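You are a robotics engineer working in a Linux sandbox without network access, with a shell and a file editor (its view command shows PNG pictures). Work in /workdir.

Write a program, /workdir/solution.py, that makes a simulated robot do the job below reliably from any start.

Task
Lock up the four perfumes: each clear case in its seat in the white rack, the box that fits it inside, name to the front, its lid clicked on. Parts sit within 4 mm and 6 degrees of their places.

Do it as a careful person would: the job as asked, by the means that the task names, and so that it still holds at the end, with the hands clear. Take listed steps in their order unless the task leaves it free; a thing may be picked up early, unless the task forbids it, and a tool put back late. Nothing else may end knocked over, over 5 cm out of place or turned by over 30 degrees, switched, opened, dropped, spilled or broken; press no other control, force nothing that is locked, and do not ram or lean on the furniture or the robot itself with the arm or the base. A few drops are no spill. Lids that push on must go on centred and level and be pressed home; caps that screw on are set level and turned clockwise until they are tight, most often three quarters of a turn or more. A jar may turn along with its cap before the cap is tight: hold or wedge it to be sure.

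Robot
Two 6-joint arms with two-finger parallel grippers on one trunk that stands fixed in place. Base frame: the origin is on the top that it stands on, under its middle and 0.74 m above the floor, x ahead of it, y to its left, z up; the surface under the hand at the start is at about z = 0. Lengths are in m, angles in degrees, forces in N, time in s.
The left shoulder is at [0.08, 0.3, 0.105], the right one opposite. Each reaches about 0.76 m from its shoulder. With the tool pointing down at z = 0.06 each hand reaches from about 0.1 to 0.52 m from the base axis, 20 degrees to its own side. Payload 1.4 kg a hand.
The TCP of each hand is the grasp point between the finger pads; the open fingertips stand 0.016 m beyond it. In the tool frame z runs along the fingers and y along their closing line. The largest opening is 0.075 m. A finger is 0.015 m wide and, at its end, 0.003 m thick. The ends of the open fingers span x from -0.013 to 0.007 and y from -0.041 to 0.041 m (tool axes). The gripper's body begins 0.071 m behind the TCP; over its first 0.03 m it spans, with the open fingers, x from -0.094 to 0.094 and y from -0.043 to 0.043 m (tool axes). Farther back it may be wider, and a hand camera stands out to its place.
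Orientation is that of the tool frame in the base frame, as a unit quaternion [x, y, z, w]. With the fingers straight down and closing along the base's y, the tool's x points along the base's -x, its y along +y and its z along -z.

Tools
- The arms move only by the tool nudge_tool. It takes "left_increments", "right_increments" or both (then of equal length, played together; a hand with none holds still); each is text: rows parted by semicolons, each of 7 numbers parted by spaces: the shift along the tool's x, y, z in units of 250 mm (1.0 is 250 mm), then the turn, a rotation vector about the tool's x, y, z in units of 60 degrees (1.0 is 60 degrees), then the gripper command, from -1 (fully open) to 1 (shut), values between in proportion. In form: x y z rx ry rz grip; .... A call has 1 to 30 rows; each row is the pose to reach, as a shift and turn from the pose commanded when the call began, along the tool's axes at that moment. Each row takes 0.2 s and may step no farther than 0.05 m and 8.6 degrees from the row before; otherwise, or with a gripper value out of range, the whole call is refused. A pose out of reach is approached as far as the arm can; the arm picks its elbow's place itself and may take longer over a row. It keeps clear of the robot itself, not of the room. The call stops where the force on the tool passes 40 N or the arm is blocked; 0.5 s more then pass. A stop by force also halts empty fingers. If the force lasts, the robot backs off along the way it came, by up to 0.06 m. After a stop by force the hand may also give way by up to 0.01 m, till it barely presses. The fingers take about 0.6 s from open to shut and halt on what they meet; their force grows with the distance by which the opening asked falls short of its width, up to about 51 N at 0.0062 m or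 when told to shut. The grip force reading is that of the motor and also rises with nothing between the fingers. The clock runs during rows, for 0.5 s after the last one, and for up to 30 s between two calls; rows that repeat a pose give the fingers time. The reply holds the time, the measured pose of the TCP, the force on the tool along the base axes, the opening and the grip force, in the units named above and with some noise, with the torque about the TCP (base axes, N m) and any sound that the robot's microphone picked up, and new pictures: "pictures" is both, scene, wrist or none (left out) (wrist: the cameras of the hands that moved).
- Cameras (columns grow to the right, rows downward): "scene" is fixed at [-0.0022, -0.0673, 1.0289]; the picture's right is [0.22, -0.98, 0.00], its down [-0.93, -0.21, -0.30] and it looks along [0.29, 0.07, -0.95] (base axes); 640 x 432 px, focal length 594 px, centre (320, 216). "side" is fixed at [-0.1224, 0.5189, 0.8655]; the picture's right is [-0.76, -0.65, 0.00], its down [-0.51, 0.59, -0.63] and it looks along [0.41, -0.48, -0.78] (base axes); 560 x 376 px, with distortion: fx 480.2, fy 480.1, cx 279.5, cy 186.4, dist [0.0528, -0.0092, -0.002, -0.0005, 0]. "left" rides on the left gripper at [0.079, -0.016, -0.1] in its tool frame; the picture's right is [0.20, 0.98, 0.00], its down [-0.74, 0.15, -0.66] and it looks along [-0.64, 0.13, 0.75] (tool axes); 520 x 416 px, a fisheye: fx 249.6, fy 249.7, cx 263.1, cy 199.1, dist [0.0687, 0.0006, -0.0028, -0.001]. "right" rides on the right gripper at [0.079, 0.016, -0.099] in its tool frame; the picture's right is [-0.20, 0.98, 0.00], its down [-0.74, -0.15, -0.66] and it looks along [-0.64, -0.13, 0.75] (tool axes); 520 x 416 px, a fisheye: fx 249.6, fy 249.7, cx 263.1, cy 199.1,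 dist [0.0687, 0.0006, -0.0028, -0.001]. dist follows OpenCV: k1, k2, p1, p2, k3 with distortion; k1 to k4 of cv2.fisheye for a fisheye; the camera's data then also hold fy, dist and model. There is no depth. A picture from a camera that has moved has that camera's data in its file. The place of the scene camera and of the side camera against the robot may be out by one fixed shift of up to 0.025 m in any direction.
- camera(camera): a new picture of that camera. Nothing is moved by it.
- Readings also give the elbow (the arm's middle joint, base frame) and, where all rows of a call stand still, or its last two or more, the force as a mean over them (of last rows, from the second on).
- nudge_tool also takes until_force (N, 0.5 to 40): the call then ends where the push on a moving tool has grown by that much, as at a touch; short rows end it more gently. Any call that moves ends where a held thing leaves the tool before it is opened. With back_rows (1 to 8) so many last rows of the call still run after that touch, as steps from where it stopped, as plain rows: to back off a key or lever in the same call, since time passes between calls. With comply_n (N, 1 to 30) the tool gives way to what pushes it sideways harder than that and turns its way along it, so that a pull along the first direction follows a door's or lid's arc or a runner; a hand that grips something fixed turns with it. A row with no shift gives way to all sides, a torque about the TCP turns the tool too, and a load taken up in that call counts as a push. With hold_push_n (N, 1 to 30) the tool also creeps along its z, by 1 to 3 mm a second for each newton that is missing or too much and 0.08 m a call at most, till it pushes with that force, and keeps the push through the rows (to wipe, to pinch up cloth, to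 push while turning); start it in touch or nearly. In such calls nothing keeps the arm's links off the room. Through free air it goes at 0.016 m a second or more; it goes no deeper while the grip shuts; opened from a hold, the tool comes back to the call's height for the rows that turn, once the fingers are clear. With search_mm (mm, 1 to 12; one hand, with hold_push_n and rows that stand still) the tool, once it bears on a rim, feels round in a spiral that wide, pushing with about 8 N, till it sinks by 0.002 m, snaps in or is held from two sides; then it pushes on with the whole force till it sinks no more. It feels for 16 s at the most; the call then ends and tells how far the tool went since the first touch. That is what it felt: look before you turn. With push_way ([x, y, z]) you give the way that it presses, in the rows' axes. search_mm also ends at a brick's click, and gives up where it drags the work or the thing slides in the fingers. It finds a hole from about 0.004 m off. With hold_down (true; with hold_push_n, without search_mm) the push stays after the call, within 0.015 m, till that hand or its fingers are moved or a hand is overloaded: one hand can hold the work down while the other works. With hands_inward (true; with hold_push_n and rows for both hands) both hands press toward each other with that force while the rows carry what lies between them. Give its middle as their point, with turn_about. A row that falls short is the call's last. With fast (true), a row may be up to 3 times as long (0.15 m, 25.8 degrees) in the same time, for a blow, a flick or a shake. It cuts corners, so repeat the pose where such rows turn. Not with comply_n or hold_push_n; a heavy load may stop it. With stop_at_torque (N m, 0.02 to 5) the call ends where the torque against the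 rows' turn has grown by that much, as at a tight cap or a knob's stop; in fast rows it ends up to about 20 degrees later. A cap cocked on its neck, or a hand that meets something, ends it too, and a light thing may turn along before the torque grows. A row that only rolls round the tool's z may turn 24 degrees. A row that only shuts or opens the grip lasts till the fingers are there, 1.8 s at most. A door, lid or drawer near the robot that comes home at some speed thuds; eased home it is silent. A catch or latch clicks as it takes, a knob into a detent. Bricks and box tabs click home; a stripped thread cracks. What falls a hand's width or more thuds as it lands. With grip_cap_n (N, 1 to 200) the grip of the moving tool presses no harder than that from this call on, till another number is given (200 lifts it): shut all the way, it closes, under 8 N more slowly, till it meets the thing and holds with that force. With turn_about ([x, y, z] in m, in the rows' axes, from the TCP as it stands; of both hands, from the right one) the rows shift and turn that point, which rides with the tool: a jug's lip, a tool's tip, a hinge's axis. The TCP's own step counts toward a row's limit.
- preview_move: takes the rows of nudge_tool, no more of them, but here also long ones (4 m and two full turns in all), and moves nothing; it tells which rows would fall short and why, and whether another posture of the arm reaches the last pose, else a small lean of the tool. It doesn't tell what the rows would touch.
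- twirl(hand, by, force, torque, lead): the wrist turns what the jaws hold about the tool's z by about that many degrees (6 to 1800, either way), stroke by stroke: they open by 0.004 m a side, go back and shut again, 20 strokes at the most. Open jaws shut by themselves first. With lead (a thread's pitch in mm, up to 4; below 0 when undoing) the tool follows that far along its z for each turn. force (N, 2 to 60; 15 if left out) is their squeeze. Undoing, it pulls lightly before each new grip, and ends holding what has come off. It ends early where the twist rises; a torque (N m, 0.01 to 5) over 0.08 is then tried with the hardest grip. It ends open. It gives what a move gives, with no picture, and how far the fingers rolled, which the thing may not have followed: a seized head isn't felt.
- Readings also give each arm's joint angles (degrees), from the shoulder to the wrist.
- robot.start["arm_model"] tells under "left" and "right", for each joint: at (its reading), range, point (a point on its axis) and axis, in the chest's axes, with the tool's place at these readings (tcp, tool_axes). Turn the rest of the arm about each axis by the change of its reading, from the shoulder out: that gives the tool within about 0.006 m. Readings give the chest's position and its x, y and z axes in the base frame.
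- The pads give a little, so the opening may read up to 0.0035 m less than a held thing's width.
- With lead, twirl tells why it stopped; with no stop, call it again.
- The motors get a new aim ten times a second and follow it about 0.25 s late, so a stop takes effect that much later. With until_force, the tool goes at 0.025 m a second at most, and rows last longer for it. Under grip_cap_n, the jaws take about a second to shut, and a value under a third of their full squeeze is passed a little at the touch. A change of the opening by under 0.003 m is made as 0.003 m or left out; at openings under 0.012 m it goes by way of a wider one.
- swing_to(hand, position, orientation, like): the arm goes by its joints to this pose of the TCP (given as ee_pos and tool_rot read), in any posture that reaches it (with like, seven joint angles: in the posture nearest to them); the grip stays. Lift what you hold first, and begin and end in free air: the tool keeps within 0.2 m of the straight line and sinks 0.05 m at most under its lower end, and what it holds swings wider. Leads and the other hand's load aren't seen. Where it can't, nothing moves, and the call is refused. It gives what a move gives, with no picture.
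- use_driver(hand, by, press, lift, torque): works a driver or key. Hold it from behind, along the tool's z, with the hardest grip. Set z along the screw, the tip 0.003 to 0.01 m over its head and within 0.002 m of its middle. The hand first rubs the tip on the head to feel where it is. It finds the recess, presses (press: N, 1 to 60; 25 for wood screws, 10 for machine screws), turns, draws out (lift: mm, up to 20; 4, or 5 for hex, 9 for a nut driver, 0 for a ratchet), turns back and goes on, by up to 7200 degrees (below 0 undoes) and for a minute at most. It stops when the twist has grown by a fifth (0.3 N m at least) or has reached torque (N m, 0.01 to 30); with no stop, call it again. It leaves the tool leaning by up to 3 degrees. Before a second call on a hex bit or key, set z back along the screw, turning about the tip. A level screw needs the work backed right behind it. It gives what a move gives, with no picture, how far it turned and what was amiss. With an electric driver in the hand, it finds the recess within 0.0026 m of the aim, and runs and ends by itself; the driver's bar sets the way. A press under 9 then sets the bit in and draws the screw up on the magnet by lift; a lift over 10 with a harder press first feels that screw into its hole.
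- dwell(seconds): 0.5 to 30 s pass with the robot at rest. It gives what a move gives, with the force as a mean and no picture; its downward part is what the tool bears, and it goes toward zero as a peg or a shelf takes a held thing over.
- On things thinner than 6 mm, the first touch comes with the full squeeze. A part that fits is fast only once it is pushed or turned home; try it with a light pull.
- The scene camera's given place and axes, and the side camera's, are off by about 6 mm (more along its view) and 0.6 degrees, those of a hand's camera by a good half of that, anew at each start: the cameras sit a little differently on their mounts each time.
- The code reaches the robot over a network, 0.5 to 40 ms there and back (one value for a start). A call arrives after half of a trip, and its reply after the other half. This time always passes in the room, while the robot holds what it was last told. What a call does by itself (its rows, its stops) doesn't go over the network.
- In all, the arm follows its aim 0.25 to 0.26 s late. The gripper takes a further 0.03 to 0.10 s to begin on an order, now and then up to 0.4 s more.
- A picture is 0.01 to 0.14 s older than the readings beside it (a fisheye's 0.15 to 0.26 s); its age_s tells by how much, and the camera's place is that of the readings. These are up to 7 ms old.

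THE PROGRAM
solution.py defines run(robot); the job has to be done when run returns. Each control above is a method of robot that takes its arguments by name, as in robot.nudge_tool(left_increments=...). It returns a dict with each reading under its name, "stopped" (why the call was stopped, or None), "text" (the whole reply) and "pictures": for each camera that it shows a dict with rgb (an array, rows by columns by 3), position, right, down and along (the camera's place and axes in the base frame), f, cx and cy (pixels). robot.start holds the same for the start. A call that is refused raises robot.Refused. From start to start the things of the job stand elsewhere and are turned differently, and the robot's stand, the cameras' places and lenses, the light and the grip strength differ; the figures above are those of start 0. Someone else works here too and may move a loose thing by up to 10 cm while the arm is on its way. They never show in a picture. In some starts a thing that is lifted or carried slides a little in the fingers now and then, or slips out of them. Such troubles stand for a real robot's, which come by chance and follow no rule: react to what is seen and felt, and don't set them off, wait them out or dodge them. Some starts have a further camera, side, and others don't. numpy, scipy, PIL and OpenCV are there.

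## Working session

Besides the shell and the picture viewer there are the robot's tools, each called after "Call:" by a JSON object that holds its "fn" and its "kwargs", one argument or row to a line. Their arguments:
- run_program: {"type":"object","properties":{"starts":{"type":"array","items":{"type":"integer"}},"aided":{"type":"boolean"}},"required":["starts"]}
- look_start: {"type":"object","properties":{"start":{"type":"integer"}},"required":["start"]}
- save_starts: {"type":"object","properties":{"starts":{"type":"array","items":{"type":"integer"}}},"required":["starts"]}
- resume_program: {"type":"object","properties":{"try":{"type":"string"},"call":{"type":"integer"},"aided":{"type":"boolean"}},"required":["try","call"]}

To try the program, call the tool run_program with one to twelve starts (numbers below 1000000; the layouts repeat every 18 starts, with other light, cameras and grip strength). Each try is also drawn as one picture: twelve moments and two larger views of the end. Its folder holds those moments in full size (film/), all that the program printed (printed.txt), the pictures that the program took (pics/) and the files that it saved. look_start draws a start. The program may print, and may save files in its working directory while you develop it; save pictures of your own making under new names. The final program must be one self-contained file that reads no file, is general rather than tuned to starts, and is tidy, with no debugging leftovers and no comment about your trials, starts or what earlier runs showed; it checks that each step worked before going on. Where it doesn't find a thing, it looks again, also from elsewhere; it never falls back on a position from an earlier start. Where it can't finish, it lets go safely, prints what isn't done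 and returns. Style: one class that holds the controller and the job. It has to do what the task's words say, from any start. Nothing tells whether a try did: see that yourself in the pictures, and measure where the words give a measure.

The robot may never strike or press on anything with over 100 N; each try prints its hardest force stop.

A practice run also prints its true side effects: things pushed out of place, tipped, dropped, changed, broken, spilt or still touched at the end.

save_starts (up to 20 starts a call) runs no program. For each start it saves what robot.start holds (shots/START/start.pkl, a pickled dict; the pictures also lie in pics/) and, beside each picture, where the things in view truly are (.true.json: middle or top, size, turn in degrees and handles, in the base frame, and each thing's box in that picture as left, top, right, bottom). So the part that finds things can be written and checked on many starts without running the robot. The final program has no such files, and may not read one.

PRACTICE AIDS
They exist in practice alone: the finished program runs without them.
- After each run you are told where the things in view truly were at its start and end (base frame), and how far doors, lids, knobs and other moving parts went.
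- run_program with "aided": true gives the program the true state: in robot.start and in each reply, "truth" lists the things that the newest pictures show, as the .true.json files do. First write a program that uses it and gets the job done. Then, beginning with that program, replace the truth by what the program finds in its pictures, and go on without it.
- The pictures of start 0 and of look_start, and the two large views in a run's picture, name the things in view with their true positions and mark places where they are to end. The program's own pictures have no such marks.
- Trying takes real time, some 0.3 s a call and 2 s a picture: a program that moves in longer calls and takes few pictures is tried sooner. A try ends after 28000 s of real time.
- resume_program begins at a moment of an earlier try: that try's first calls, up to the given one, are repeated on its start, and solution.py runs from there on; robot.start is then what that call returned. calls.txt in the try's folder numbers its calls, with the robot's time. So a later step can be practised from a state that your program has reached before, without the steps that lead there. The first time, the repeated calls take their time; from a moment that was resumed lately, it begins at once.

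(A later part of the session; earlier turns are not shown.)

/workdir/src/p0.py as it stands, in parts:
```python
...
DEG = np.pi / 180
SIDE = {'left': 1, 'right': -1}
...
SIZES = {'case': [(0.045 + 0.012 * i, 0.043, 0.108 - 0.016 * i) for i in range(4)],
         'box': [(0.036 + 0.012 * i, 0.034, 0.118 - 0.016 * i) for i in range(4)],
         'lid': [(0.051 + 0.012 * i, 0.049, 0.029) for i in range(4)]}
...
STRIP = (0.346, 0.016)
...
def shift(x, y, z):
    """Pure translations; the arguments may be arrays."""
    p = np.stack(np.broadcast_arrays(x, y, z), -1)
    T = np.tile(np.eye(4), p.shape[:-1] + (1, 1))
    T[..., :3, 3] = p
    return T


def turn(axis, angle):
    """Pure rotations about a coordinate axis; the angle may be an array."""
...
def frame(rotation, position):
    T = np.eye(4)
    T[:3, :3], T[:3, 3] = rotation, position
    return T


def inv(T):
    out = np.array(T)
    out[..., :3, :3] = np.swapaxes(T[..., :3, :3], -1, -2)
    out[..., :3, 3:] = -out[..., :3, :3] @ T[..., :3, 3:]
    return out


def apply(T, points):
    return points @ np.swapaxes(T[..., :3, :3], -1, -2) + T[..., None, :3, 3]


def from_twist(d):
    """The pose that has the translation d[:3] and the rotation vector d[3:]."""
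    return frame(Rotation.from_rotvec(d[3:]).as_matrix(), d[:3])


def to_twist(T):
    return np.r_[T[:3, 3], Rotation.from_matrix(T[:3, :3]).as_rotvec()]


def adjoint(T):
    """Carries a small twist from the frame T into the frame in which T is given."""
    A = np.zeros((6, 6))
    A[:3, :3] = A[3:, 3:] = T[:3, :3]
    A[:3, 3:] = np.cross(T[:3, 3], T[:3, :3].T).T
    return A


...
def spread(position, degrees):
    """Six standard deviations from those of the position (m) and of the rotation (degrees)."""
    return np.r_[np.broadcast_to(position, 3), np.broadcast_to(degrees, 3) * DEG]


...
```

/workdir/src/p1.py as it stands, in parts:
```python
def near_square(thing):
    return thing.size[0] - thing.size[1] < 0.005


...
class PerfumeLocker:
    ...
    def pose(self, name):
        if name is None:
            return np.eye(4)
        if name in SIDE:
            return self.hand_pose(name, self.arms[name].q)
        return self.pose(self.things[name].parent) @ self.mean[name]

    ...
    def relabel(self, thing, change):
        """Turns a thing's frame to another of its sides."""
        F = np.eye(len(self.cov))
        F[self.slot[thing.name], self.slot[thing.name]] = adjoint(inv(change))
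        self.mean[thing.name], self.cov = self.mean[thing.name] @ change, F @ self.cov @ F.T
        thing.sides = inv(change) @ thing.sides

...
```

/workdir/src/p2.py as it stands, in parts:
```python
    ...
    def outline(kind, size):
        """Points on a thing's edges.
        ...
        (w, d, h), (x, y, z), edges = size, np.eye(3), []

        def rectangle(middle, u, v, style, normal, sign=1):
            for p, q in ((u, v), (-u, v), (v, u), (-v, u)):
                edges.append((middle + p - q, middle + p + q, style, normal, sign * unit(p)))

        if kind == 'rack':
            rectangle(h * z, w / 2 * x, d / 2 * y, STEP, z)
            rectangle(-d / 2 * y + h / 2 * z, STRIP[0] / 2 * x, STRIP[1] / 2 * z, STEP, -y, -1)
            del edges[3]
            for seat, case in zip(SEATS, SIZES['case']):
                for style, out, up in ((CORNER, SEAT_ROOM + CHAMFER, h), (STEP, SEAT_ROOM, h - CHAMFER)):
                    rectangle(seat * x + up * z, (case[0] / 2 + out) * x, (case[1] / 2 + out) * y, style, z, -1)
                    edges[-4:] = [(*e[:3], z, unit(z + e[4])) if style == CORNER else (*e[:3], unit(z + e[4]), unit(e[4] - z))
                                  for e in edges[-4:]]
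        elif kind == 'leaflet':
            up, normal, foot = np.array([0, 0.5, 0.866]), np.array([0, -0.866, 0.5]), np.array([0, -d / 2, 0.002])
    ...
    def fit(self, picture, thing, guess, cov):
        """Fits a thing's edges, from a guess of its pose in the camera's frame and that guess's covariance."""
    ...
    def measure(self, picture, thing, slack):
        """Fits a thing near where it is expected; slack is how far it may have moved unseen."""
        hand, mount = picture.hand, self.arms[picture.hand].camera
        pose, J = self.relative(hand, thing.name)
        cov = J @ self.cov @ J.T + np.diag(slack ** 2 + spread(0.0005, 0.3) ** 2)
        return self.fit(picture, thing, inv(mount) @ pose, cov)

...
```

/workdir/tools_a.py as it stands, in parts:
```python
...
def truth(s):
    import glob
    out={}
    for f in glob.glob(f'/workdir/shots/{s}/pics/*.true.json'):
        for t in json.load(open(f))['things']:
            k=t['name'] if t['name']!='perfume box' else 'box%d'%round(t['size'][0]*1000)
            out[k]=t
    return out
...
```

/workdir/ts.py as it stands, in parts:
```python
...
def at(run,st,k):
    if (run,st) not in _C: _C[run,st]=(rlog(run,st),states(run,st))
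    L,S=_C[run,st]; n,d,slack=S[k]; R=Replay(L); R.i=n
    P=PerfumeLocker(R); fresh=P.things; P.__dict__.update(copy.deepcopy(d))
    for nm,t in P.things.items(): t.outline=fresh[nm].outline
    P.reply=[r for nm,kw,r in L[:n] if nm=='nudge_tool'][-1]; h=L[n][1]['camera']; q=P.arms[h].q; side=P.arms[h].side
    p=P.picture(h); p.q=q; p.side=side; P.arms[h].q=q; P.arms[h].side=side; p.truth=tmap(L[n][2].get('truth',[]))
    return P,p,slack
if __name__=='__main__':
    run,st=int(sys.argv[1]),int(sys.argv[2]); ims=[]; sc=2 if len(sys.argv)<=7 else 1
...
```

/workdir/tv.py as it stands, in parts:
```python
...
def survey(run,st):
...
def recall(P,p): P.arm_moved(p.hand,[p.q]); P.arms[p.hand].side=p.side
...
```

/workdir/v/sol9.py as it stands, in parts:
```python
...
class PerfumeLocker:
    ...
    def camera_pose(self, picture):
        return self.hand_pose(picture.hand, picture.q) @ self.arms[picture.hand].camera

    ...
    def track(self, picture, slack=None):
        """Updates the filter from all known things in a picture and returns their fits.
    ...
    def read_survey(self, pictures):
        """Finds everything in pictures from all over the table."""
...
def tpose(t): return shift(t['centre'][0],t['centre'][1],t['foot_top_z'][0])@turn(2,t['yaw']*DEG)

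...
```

```bash
cd /workdir; sed -i 's/^STRIP = .*/STRIP = (0.349, 0.016)/' src/p0.py; python3 - <<'E'
s=open('/workdir/src/p2.py').read()
s=s.replace("rectangle(-d / 2 * y + h / 2 * z, STRIP","rectangle(-d / 2 * y + (h / 2 + 0.0008) * z, STRIP")
open('/workdir/src/p2.py','w').write(s)
E
cat > ba.py <<'E'
from ts import *
np.set_printoptions(precision=2)
KINDS=['rack','case','box','lid']; NG=10
def rows(P,p,TRs):
    out=[]; C=P.camera_pose(p)
    for n,t in P.things.items():
        if not t.found or t.kind=='leaflet' or n not in p.truth: continue
        f=P.measure(p,t,spread(.002,1.5))
        if f is None or f.count<30 or f.quality<(.75 if t.kind in('case','rack') else .85): continue
        f=P.fit(p,t,f.pose,np.diag(spread(.003,2)**2))
        if f is None: continue
        tr=p.truth[n]; held=t.parent in SIDE
        if not held and tr['tilt']>0: continue
        out.append((n,t,f,tr,held))
    return out
def solve(pictures):
    keys={}; blocks=[]
    for ip,(P,p,R) in enumerate(pictures):
        if len(R)<2: continue
        # camera guess from the best thing
        items=[]
        A=np.array([(f.pose@[0,0,t.size[2]/2,1])[:3] for n,t,f,tr,h in R]); B=np.array([tr['centre'] for n,t,f,tr,h in R])
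        C=P.camera_pose(p); C=shift(*(B-apply(C,A)).mean(0))@C
        for n,t,f,tr,held in R:
            W=C@f.pose; h=t.size[2]
            if held:
                T=frame(W[:3,:3],tr['centre'])@shift(0,0,-h/2); sig=None
            else:
                z=tr['centre'][2]-h/2; z=0 if z<.002 else z
                T=shift(*tr['centre'][:2],z)@turn(2,tr['yaw']*DEG); d=to_twist(inv(T)@W)[5]; k=np.round(d/(np.pi/2))
                if k%2: continue
                T=T@turn(2,k*np.pi/2)
            items.append((n,t,f,T,held,(n,tuple(tr['centre']),ip if held else 0)))
        for it in range(3):
            H=np.zeros((6,6)); b=np.zeros(6)
            for n,t,f,T,held,key in items:
                Ad=adjoint(inv(f.pose)); r=to_twist(inv(inv(C)@T)@f.pose); I=np.linalg.inv(np.linalg.inv(f.information+np.eye(6))+np.diag(spread(.001,1)**2)); H+=Ad.T@I@Ad; b-=Ad.T@I@r
            C=C@from_twist(np.linalg.solve(H+np.eye(6),b))
        blocks.append((ip,P,p,C,items))
        for it in items: keys.setdefault(it[-1],(len(keys),it[4],it[1].size[2],it[3][2,3]))
    n=NG+6*len(blocks)+6*len(keys); H=np.zeros((n,n)); b=np.zeros(n)
    for ib,(ip,P,p,C,items) in enumerate(blocks):
        c=NG+6*ib; H[c:c+6,c:c+6]+=np.eye(6)
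        for nm,t,f,T,held,key in items:
            e=f.edges; pts=t.outline.points[e.index]; r=f.error+e.J@to_twist(inv(inv(C)@T)@f.pose); A=np.zeros((len(r),n)); k=KINDS.index(t.kind)
            A[:,c:c+6]=-e.J@adjoint(inv(f.pose)); o=NG+6*len(blocks)+6*keys[key][0]; A[:,o:o+6]=e.J
            A[:,k]=~e.line&~e.inner&(e.edge<(12 if t.kind=='lid' else 99))
            if t.kind=='case': A[:,4]=e.line*(e.J[:,:2]*np.sign(pts[:,:2])*(np.abs(np.abs(pts[:,:2])-t.size[:2]/2)<1e-5)).sum(1)*1e-3; A[:,5]=e.line*e.J[:,2]*1e-3
            if t.kind in('box','lid'): A[:,4+k]=(e.J[:,:3]*np.sign(pts-[0,0,t.size[2]/2])*(np.abs(np.abs(pts-[0,0,t.size[2]/2])-t.size/2)<1e-5)).sum(1)*1e-3*(e.edge<12)
            u=e.pixels-[p.lens['cx'],p.lens['cy']]; A[:,8]=(u*e.normal).sum(1)*.01; A[:,9]=(u*e.normal).sum(1)*.01*((u**2).sum(1)/200**2-1)
            w=f.weight/(.35**2+np.bincount(e.edge,f.weight)[e.edge]*.25**2); H+=A.T@(A*w[:,None]); b+=A.T@(w*r)
    for key,(i,held,h,z) in keys.items():
        o=NG+6*len(blocks)+6*i; Ad=adjoint(inv(shift(0,0,h/2))); s=spread(.0003,3) if held else spread([.0003,.0003,.00003 if z==0 else .0003],[.02,.02,.3]); H[o:o+6,o:o+6]+=Ad.T@np.diag(1/s**2)@Ad
    K=H[:NG,NG:]@np.linalg.inv(H[NG:,NG:]); return H[:NG,:NG]-K@H[NG:,:NG],b[:NG]-K@b[NG:]
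def show(tag,H,b):
    for use in ([0,1,2,3,4,5],[0,1,2,3,4,5,8,9],list(range(10))):
        S=np.linalg.inv(H[np.ix_(use,use)]+np.eye(len(use))); print(tag,S@b[use],np.sqrt(np.diag(S)))
if __name__=='__main__':
    print('px rack,case,box,lid | ring out, ring z | box mm, lid mm | f%, k%'); HT=0; bT=0
    for st in (1,2,7,9,12,15):
        P,pics,TR=survey(7,st); P.read_survey([pics[i] for i in (4,2,3,5,1,0,10,8,9,11,7,6)]); L=[]
        for t in P.things.values():
            if near_square(t) and t.kind in SIZES and np.round(to_twist(inv(P.pose(t.name))@tpose(TR[t.name]))[5]/(np.pi/2))%2: P.relabel(t,turn(2,np.pi/2))
        for p in pics: P.recall(p); P.track(p); L.append((P,p,rows(P,p,TR)))
        H,b=solve(L); show(st,H,b); HT+=H; bT+=b
    show('all7',HT,bT)
    for st,ks in ((2,(13,14,15,17,20,21,22,23,26,29,33,34,35,36,38,46,47)),(15,(13,14,15,16,18,23,28))):
        L=[]
        for k in ks:
            P,p,slack=at(9,st,k); P.track(p,slack); L.append((P,p,rows(P,p,None)))
        H,b=solve(L); show(st,H,b); HT+=H; bT+=b
    show('all',HT,bT)
E
time python3 ba.py
```

```text
px rack,case,box,lid | ring out, ring z | box mm, lid mm | f%, k%
1 [ 0.05 -0.46 -0.35 -0.54 -0.5   0.24] [0.02 0.08 0.03 0.03 0.08 0.18]
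1 [ 0.06 -0.45 -0.36 -0.54 -0.5   0.26  0.13  0.03] [0.02 0.08 0.03 0.03 0.08 0.18 0.11 0.04]
1 [ 0.06 -0.45 -0.42 -0.56 -0.5   0.26  0.07  0.03  0.13  0.02] [0.02 0.08 0.08 0.11 0.08 0.18 0.1  0.11 0.11 0.04]
2 [ 0.01 -0.46 -0.31 -0.41 -0.5   0.15] [0.02 0.05 0.03 0.03 0.05 0.1 ]
2 [ 0.01 -0.45 -0.31 -0.41 -0.49  0.14 -0.18 -0.03] [0.02 0.05 0.03 0.03 0.05 0.1  0.1  0.03]
2 [ 0.01 -0.45 -0.15 -0.3  -0.49  0.13 -0.19 -0.11 -0.21 -0.03] [0.02 0.05 0.08 0.09 0.05 0.1  0.09 0.08 0.11 0.03]
7 [ 0.01 -0.5  -0.28 -0.39 -0.62  0.14] [0.02 0.05 0.03 0.03 0.05 0.14]
7 [ 0.01 -0.51 -0.27 -0.38 -0.63  0.14 -0.11 -0.06] [0.02 0.05 0.03 0.03 0.05 0.14 0.1  0.03]
7 [ 0.01 -0.51 -0.08 -0.19 -0.63  0.14 -0.24 -0.21 -0.16 -0.05] [0.02 0.05 0.07 0.09 0.05 0.14 0.08 0.09 0.1  0.03]
9 [-0.01 -0.54 -0.31 -0.42 -0.68  0.14] [0.02 0.04 0.03 0.03 0.04 0.11]
9 [-0.01 -0.54 -0.31 -0.42 -0.68  0.14 -0.06 -0.03] [0.02 0.04 0.03 0.04 0.04 0.11 0.11 0.03]
9 [-0.01 -0.53 -0.   -0.34 -0.68  0.14 -0.3  -0.08 -0.05 -0.03] [0.02 0.04 0.09 0.11 0.04 0.11 0.08 0.11 0.11 0.03]
12 [ 0.04 -0.6  -0.23 -0.44 -0.61 -0.1 ] [0.02 0.05 0.03 0.03 0.05 0.11]
12 [ 0.04 -0.6  -0.23 -0.44 -0.61 -0.09 -0.07  0.02] [0.02 0.05 0.03 0.03 0.05 0.11 0.11 0.03]
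12 [ 0.04 -0.6  -0.01 -0.21 -0.61 -0.09 -0.28 -0.22 -0.08  0.02] [0.02 0.05 0.08 0.09 0.05 0.11 0.09 0.08 0.11 0.03]
15 [ 0.05 -0.51 -0.31 -0.48 -0.58  0.1 ] [0.02 0.05 0.03 0.03 0.04 0.11]
15 [ 0.05 -0.5  -0.31 -0.48 -0.58  0.1  -0.08 -0.04] [0.02 0.05 0.03 0.03 0.04 0.11 0.1  0.03]
15 [ 0.05 -0.5  -0.06 -0.4  -0.58  0.09 -0.29 -0.09 -0.13 -0.04] [0.02 0.05 0.07 0.09 0.04 0.11 0.08 0.09 0.1  0.03]
all7 [ 0.02 -0.52 -0.3  -0.44 -0.6   0.1 ] [0.01 0.02 0.01 0.01 0.02 0.05]
all7 [ 0.02 -0.52 -0.3  -0.44 -0.6   0.09 -0.07 -0.02] [0.01 0.02 0.01 0.01 0.02 0.05 0.04 0.01]
all7 [ 0.02 -0.52 -0.11 -0.33 -0.6   0.09 -0.21 -0.11 -0.09 -0.02] [0.01 0.02 0.03 0.04 0.02 0.05 0.03 0.04 0.04 0.01]
2 [ 0.01 -0.44 -0.09 -0.52 -0.42  0.19] [0.03 0.04 0.04 0.03 0.03 0.06]
2 [ 0.01 -0.41 -0.05 -0.51 -0.41  0.19 -0.25  0.08] [0.03 0.04 0.04 0.03 0.03 0.06 0.1  0.04]
2 [ 0.01 -0.42  0.23 -0.27 -0.41  0.17 -0.41 -0.22 -0.2   0.11] [0.03 0.04 0.12 0.07 0.03 0.06 0.16 0.06 0.1  0.04]
15 [-0.06 -0.64 -0.49 -0.37 -0.37 -0.13] [0.08 0.08 0.06 0.06 0.04 0.08]
15 [-0.06 -0.63 -0.49 -0.44 -0.37 -0.13 -0.01  0.14] [0.08 0.08 0.06 0.07 0.04 0.08 0.15 0.06]
15 [-0.06 -0.64 -0.5  -0.19 -0.37 -0.15  0.02 -0.13 -0.04  0.13] [0.08 0.08 0.14 0.2  0.04 0.08 0.17 0.1  0.16 0.07]
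all [ 0.02 -0.51 -0.29 -0.45 -0.5   0.1 ] [0.01 0.02 0.01 0.01 0.01 0.03]
all [ 0.02 -0.51 -0.29 -0.45 -0.5   0.1  -0.09 -0.01] [0.01 0.02 0.01 0.01 0.01 0.03 0.04 0.01]
all [ 0.02 -0.51 -0.1  -0.34 -0.5   0.09 -0.23 -0.11 -0.11 -0.01] [0.01 0.02 0.03 0.03 0.01 0.03 0.03 0.03 0.04 0.01]
real	2m8.071s
user	2m44.271s
sys	0m1.886s
```

```bash
cd /workdir && ls && wc -l src/* && cat src/p0*.py
```

```text
ak.py
ba.py
build.py
ex1.py
ex2.py
faces.pkl
fit4.pkl
fit4b0.pkl
fit4b1.pkl
kin.py
pics
plan.txt
racks.pkl
rec.py
rp.py
runs
shots
solution.py
src
start0
t1.py
t10.py
t11.py
t12.py
t13.py
t14.py
t15.py
t16.py
t17.py
t18.py
t19.py
t2.py
t20.py
t21.py
t22.py
t23.py
t24.py
t25.py
t26.py
t27.py
t28.py
t29.py
t3.py
t30.py
t31.py
t32.py
t33.py
t4.py
t5.py
t6.py
t7.py
t8.py
t9.py
td.py
tools_a.py
tp.py
ts.py
tv.py
v
vis0.py
   17 src/dev.py
   50 src/dev2.py
   21 src/ex3.py
   46 src/ex4.py
   34 src/ex5.py
  166 src/p0.py
  151 src/p1.py
  244 src/p2.py
  195 src/p2b.py
  229 src/p3.py
  115 src/p4.py
  169 src/p5.py
   18 src/rec.py
 1455 total
"""Lock up four perfumes: cases into the rack, boxes into the cases, lids clicked on.

The hand cameras do all the seeing. The edges of each thing are fitted in every picture, and one
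Kalman filter holds the poses of the things together with the errors of both arms.
A thing's frame lies in the middle of its foot: x along its width, -y to its front, z up.
"""
from types import SimpleNamespace

import cv2
import numpy as np
from scipy.spatial.transform import Rotation

DEG = np.pi / 180
SIDE = {'left': 1, 'right': -1}

# The parts, from the tall set to the squat one.
SETS = ('tall', 'slim', 'broad', 'squat')
SIZES = {'case': [(0.045 + 0.012 * i, 0.043, 0.108 - 0.016 * i) for i in range(4)],
         'box': [(0.036 + 0.012 * i, 0.034, 0.118 - 0.016 * i) for i in range(4)],
         'lid': [(0.051 + 0.012 * i, 0.049, 0.029) for i in range(4)]}
RACK_SIZE = (0.36, 0.08, 0.022)
LEAFLET_SIZE = (0.42, 0.193, 0.265)
SEATS = (-0.1425, -0.0655, 0.0235, 0.1245)
SEAT_FLOOR = 0.008
CASE_FLOOR = 0.003
LID_OVERLAP = 0.011

# What the parts look like.
CORNER, STEP, LINE = range(3)
STRIP = (0.349, 0.016)
SEAT_ROOM, CHAMFER = 0.00125, 0.0015
RINGS = (0.001, 0.011)
DOT = 0.0085
DISC, LABEL = 0.62, (0.08, 0.38)
BOX_COLOURS = ((24, 0.25, 0.7), (-80, 0.35, 1.5), (126, 0.4, 1.5), (13, 0.7, 2.5))

# The arms.
LINKS = ((0.02, 0, 0), (0, 0, 0.264), (0.245, 0, 0.06), (0.074, 0, 0), (0, 0, 0), (0.1663, 0, -0.044))
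LOW = np.array([-75, -80, 20, -88, 2, -118]) * DEG
HIGH = np.array([110, 110, 172, 88, 178, 118]) * DEG
BAND = np.array([0.4, 1.2, 1.05, 1.45, 1.35, 0.85]) * DEG
SCATTER = np.array([0.1, 0.15, 0.22, 0.15, 0.15, 0.15]) * DEG
STIFFNESS = np.array([80, 80, 80, 10, 10, 10])
PARK = np.array([0, -39, 102, 78, 90, 0]) * DEG
SURVEY = np.array([[0, -39, 102, 78, 90, 0], [28, -18, 97, 62, 120, -100], [62, -17, 98, 71, 114, 33],
                   [26, -25, 101, 76, 109, 85], [8, -25, 114, 68, 51, 85], [-22, -41, 109, 76, 70, 84]]) * DEG
OPEN = 0.075
GRIP = 22
SQUASH = 0.0003
TOLERANCE = {'case': 0.0005, 'box': 0.0008, 'lid': 0.0005}

# The robot's stand and the arms' feet: (x, y, size).
STAND = ((0, 0, (0.12, 0.12, 0.08)), (0, 0, (0.06, 0.06, 1)), (0.06, 0.3, (0.08, 0.2, 0.02)), (0.06, -0.3, (0.08, 0.2, 0.02)),
         (0.06, 0.3, (0.11, 0.1, 0.15)), (0.06, -0.3, (0.11, 0.1, 0.15)))


def shift(x, y, z):
    """Pure translations; the arguments may be arrays."""
    p = np.stack(np.broadcast_arrays(x, y, z), -1)
    T = np.tile(np.eye(4), p.shape[:-1] + (1, 1))
    T[..., :3, 3] = p
    return T


def turn(axis, angle):
    """Pure rotations about a coordinate axis; the angle may be an array."""
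    T = np.tile(np.eye(4), np.shape(angle) + (1, 1))
    i, j = (axis + 1) % 3, (axis + 2) % 3
    T[..., i, i] = T[..., j, j] = np.cos(angle)
    T[..., j, i] = np.sin(angle)
    T[..., i, j] = -T[..., j, i]
    return T


def frame(rotation, position):
    T = np.eye(4)
    T[:3, :3], T[:3, 3] = rotation, position
    return T


def inv(T):
    out = np.array(T)
    out[..., :3, :3] = np.swapaxes(T[..., :3, :3], -1, -2)
    out[..., :3, 3:] = -out[..., :3, :3] @ T[..., :3, 3:]
    return out


def apply(T, points):
    return points @ np.swapaxes(T[..., :3, :3], -1, -2) + T[..., None, :3, 3]


def from_twist(d):
    """The pose that has the translation d[:3] and the rotation vector d[3:]."""
    return frame(Rotation.from_rotvec(d[3:]).as_matrix(), d[:3])


def to_twist(T):
    return np.r_[T[:3, 3], Rotation.from_matrix(T[:3, :3]).as_rotvec()]


def adjoint(T):
    """Carries a small twist from the frame T into the frame in which T is given."""
    A = np.zeros((6, 6))
    A[:3, :3] = A[3:, 3:] = T[:3, :3]
    A[:3, 3:] = np.cross(T[:3, 3], T[:3, :3].T).T
    return A


def unit(v):
    return v / (np.linalg.norm(v, axis=-1, keepdims=True) + 1e-12)


def spread(position, degrees):
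    """Six standard deviations from those of the position (m) and of the rotation (degrees)."""
    return np.r_[np.broadcast_to(position, 3), np.broadcast_to(degrees, 3) * DEG]


def chain(hand, q):
    """The frames of the six joints and of the tool, by the readings q."""
    s = SIDE[hand]
    angles = (q - np.array([0, 0, 90, 0, 90, 0]) * DEG) * [-s, 1, 1, 1, s, -s]
    T, frames = shift(0.06, 0.3 * s, 0.105), []
    for k, axis in enumerate((2, 1, 1, 1, 2, 0)):
        frames.append(T @ turn(axis, angles[..., k]))
        T = frames[-1] @ shift(*LINKS[k])
    return frames + [T @ turn(1, np.pi / 2)]


def jacobian(hand, q):
    """The tool's twist, in its own axes, for a turn of each joint."""
    s = SIDE[hand]
    *joints, tool = chain(hand, q)
    return np.stack([sign * adjoint(inv(tool) @ T)[:, 3 + axis]
                     for T, axis, sign in zip(joints, (2, 1, 1, 1, 2, 0), (-s, 1, 1, 1, s, -s))], 1)


def joints_for(hand, T):
    """Inverse kinematics. Out of reach, the elbow comes out straight, which is past its limit."""
    s, x, y, z = SIDE[hand], T[..., :3, 0], T[..., :3, 1], T[..., :3, 2]
    wrist = T[..., :3, 3] - 0.1663 * z - 0.044 * x - [0.06, 0.3 * s, 0.105]
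    azimuth = np.arctan2(wrist[..., 1], wrist[..., 0])
    c, n = np.cos(azimuth), np.sin(azimuth)
    pitch = np.arctan2(-z[..., 2], c * z[..., 0] + n * z[..., 1])
    yaw = np.arcsin(np.clip(c * z[..., 1] - n * z[..., 0], -1, 1))
    out = np.hypot(wrist[..., 0], wrist[..., 1]) - 0.02 - 0.074 * np.cos(pitch)
    up = wrist[..., 2] + 0.074 * np.sin(pitch)
    d, upper, fore = np.hypot(out, up), 0.264, np.hypot(0.245, 0.06)
    shoulder = np.arctan2(out, up) - np.arccos(np.clip((d * d + upper ** 2 - fore ** 2) / (2 * d * upper), -1, 1))
    elbow = np.arccos(np.clip((d * d - upper ** 2 - fore ** 2) / (2 * fore * upper), -1, 1)) + np.arctan2(0.06, 0.245)
    top = np.stack([c * np.sin(pitch), n * np.sin(pitch), np.cos(pitch)], -1)
    roll = np.arctan2((y * top).sum(-1), -(x * top).sum(-1))
    return np.stack([-s * azimuth, shoulder, elbow, pitch - shoulder - elbow + np.pi / 2,
                     np.pi / 2 + s * yaw, -s * roll], -1)


def box_distance(points, T, size):
    """Signed distance of points from a block that stands on the origin of T."""
    half = np.asarray(size) / 2
    d = np.abs((points - T[:3, 3]) @ T[:3, :3] - [0, 0, half[2]]) - half
    return np.linalg.norm(np.maximum(d, 0), axis=-1) + np.minimum(d.max(-1), 0)


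def box_points(size, counts):
    """A grid of points through a block, corners included."""
    axes = [np.linspace(-0.5, 0.5, n) * s for n, s in zip(counts, size)]
    return np.stack(np.meshgrid(*axes), -1).reshape(-1, 3) + [0, 0, size[2] / 2]
```

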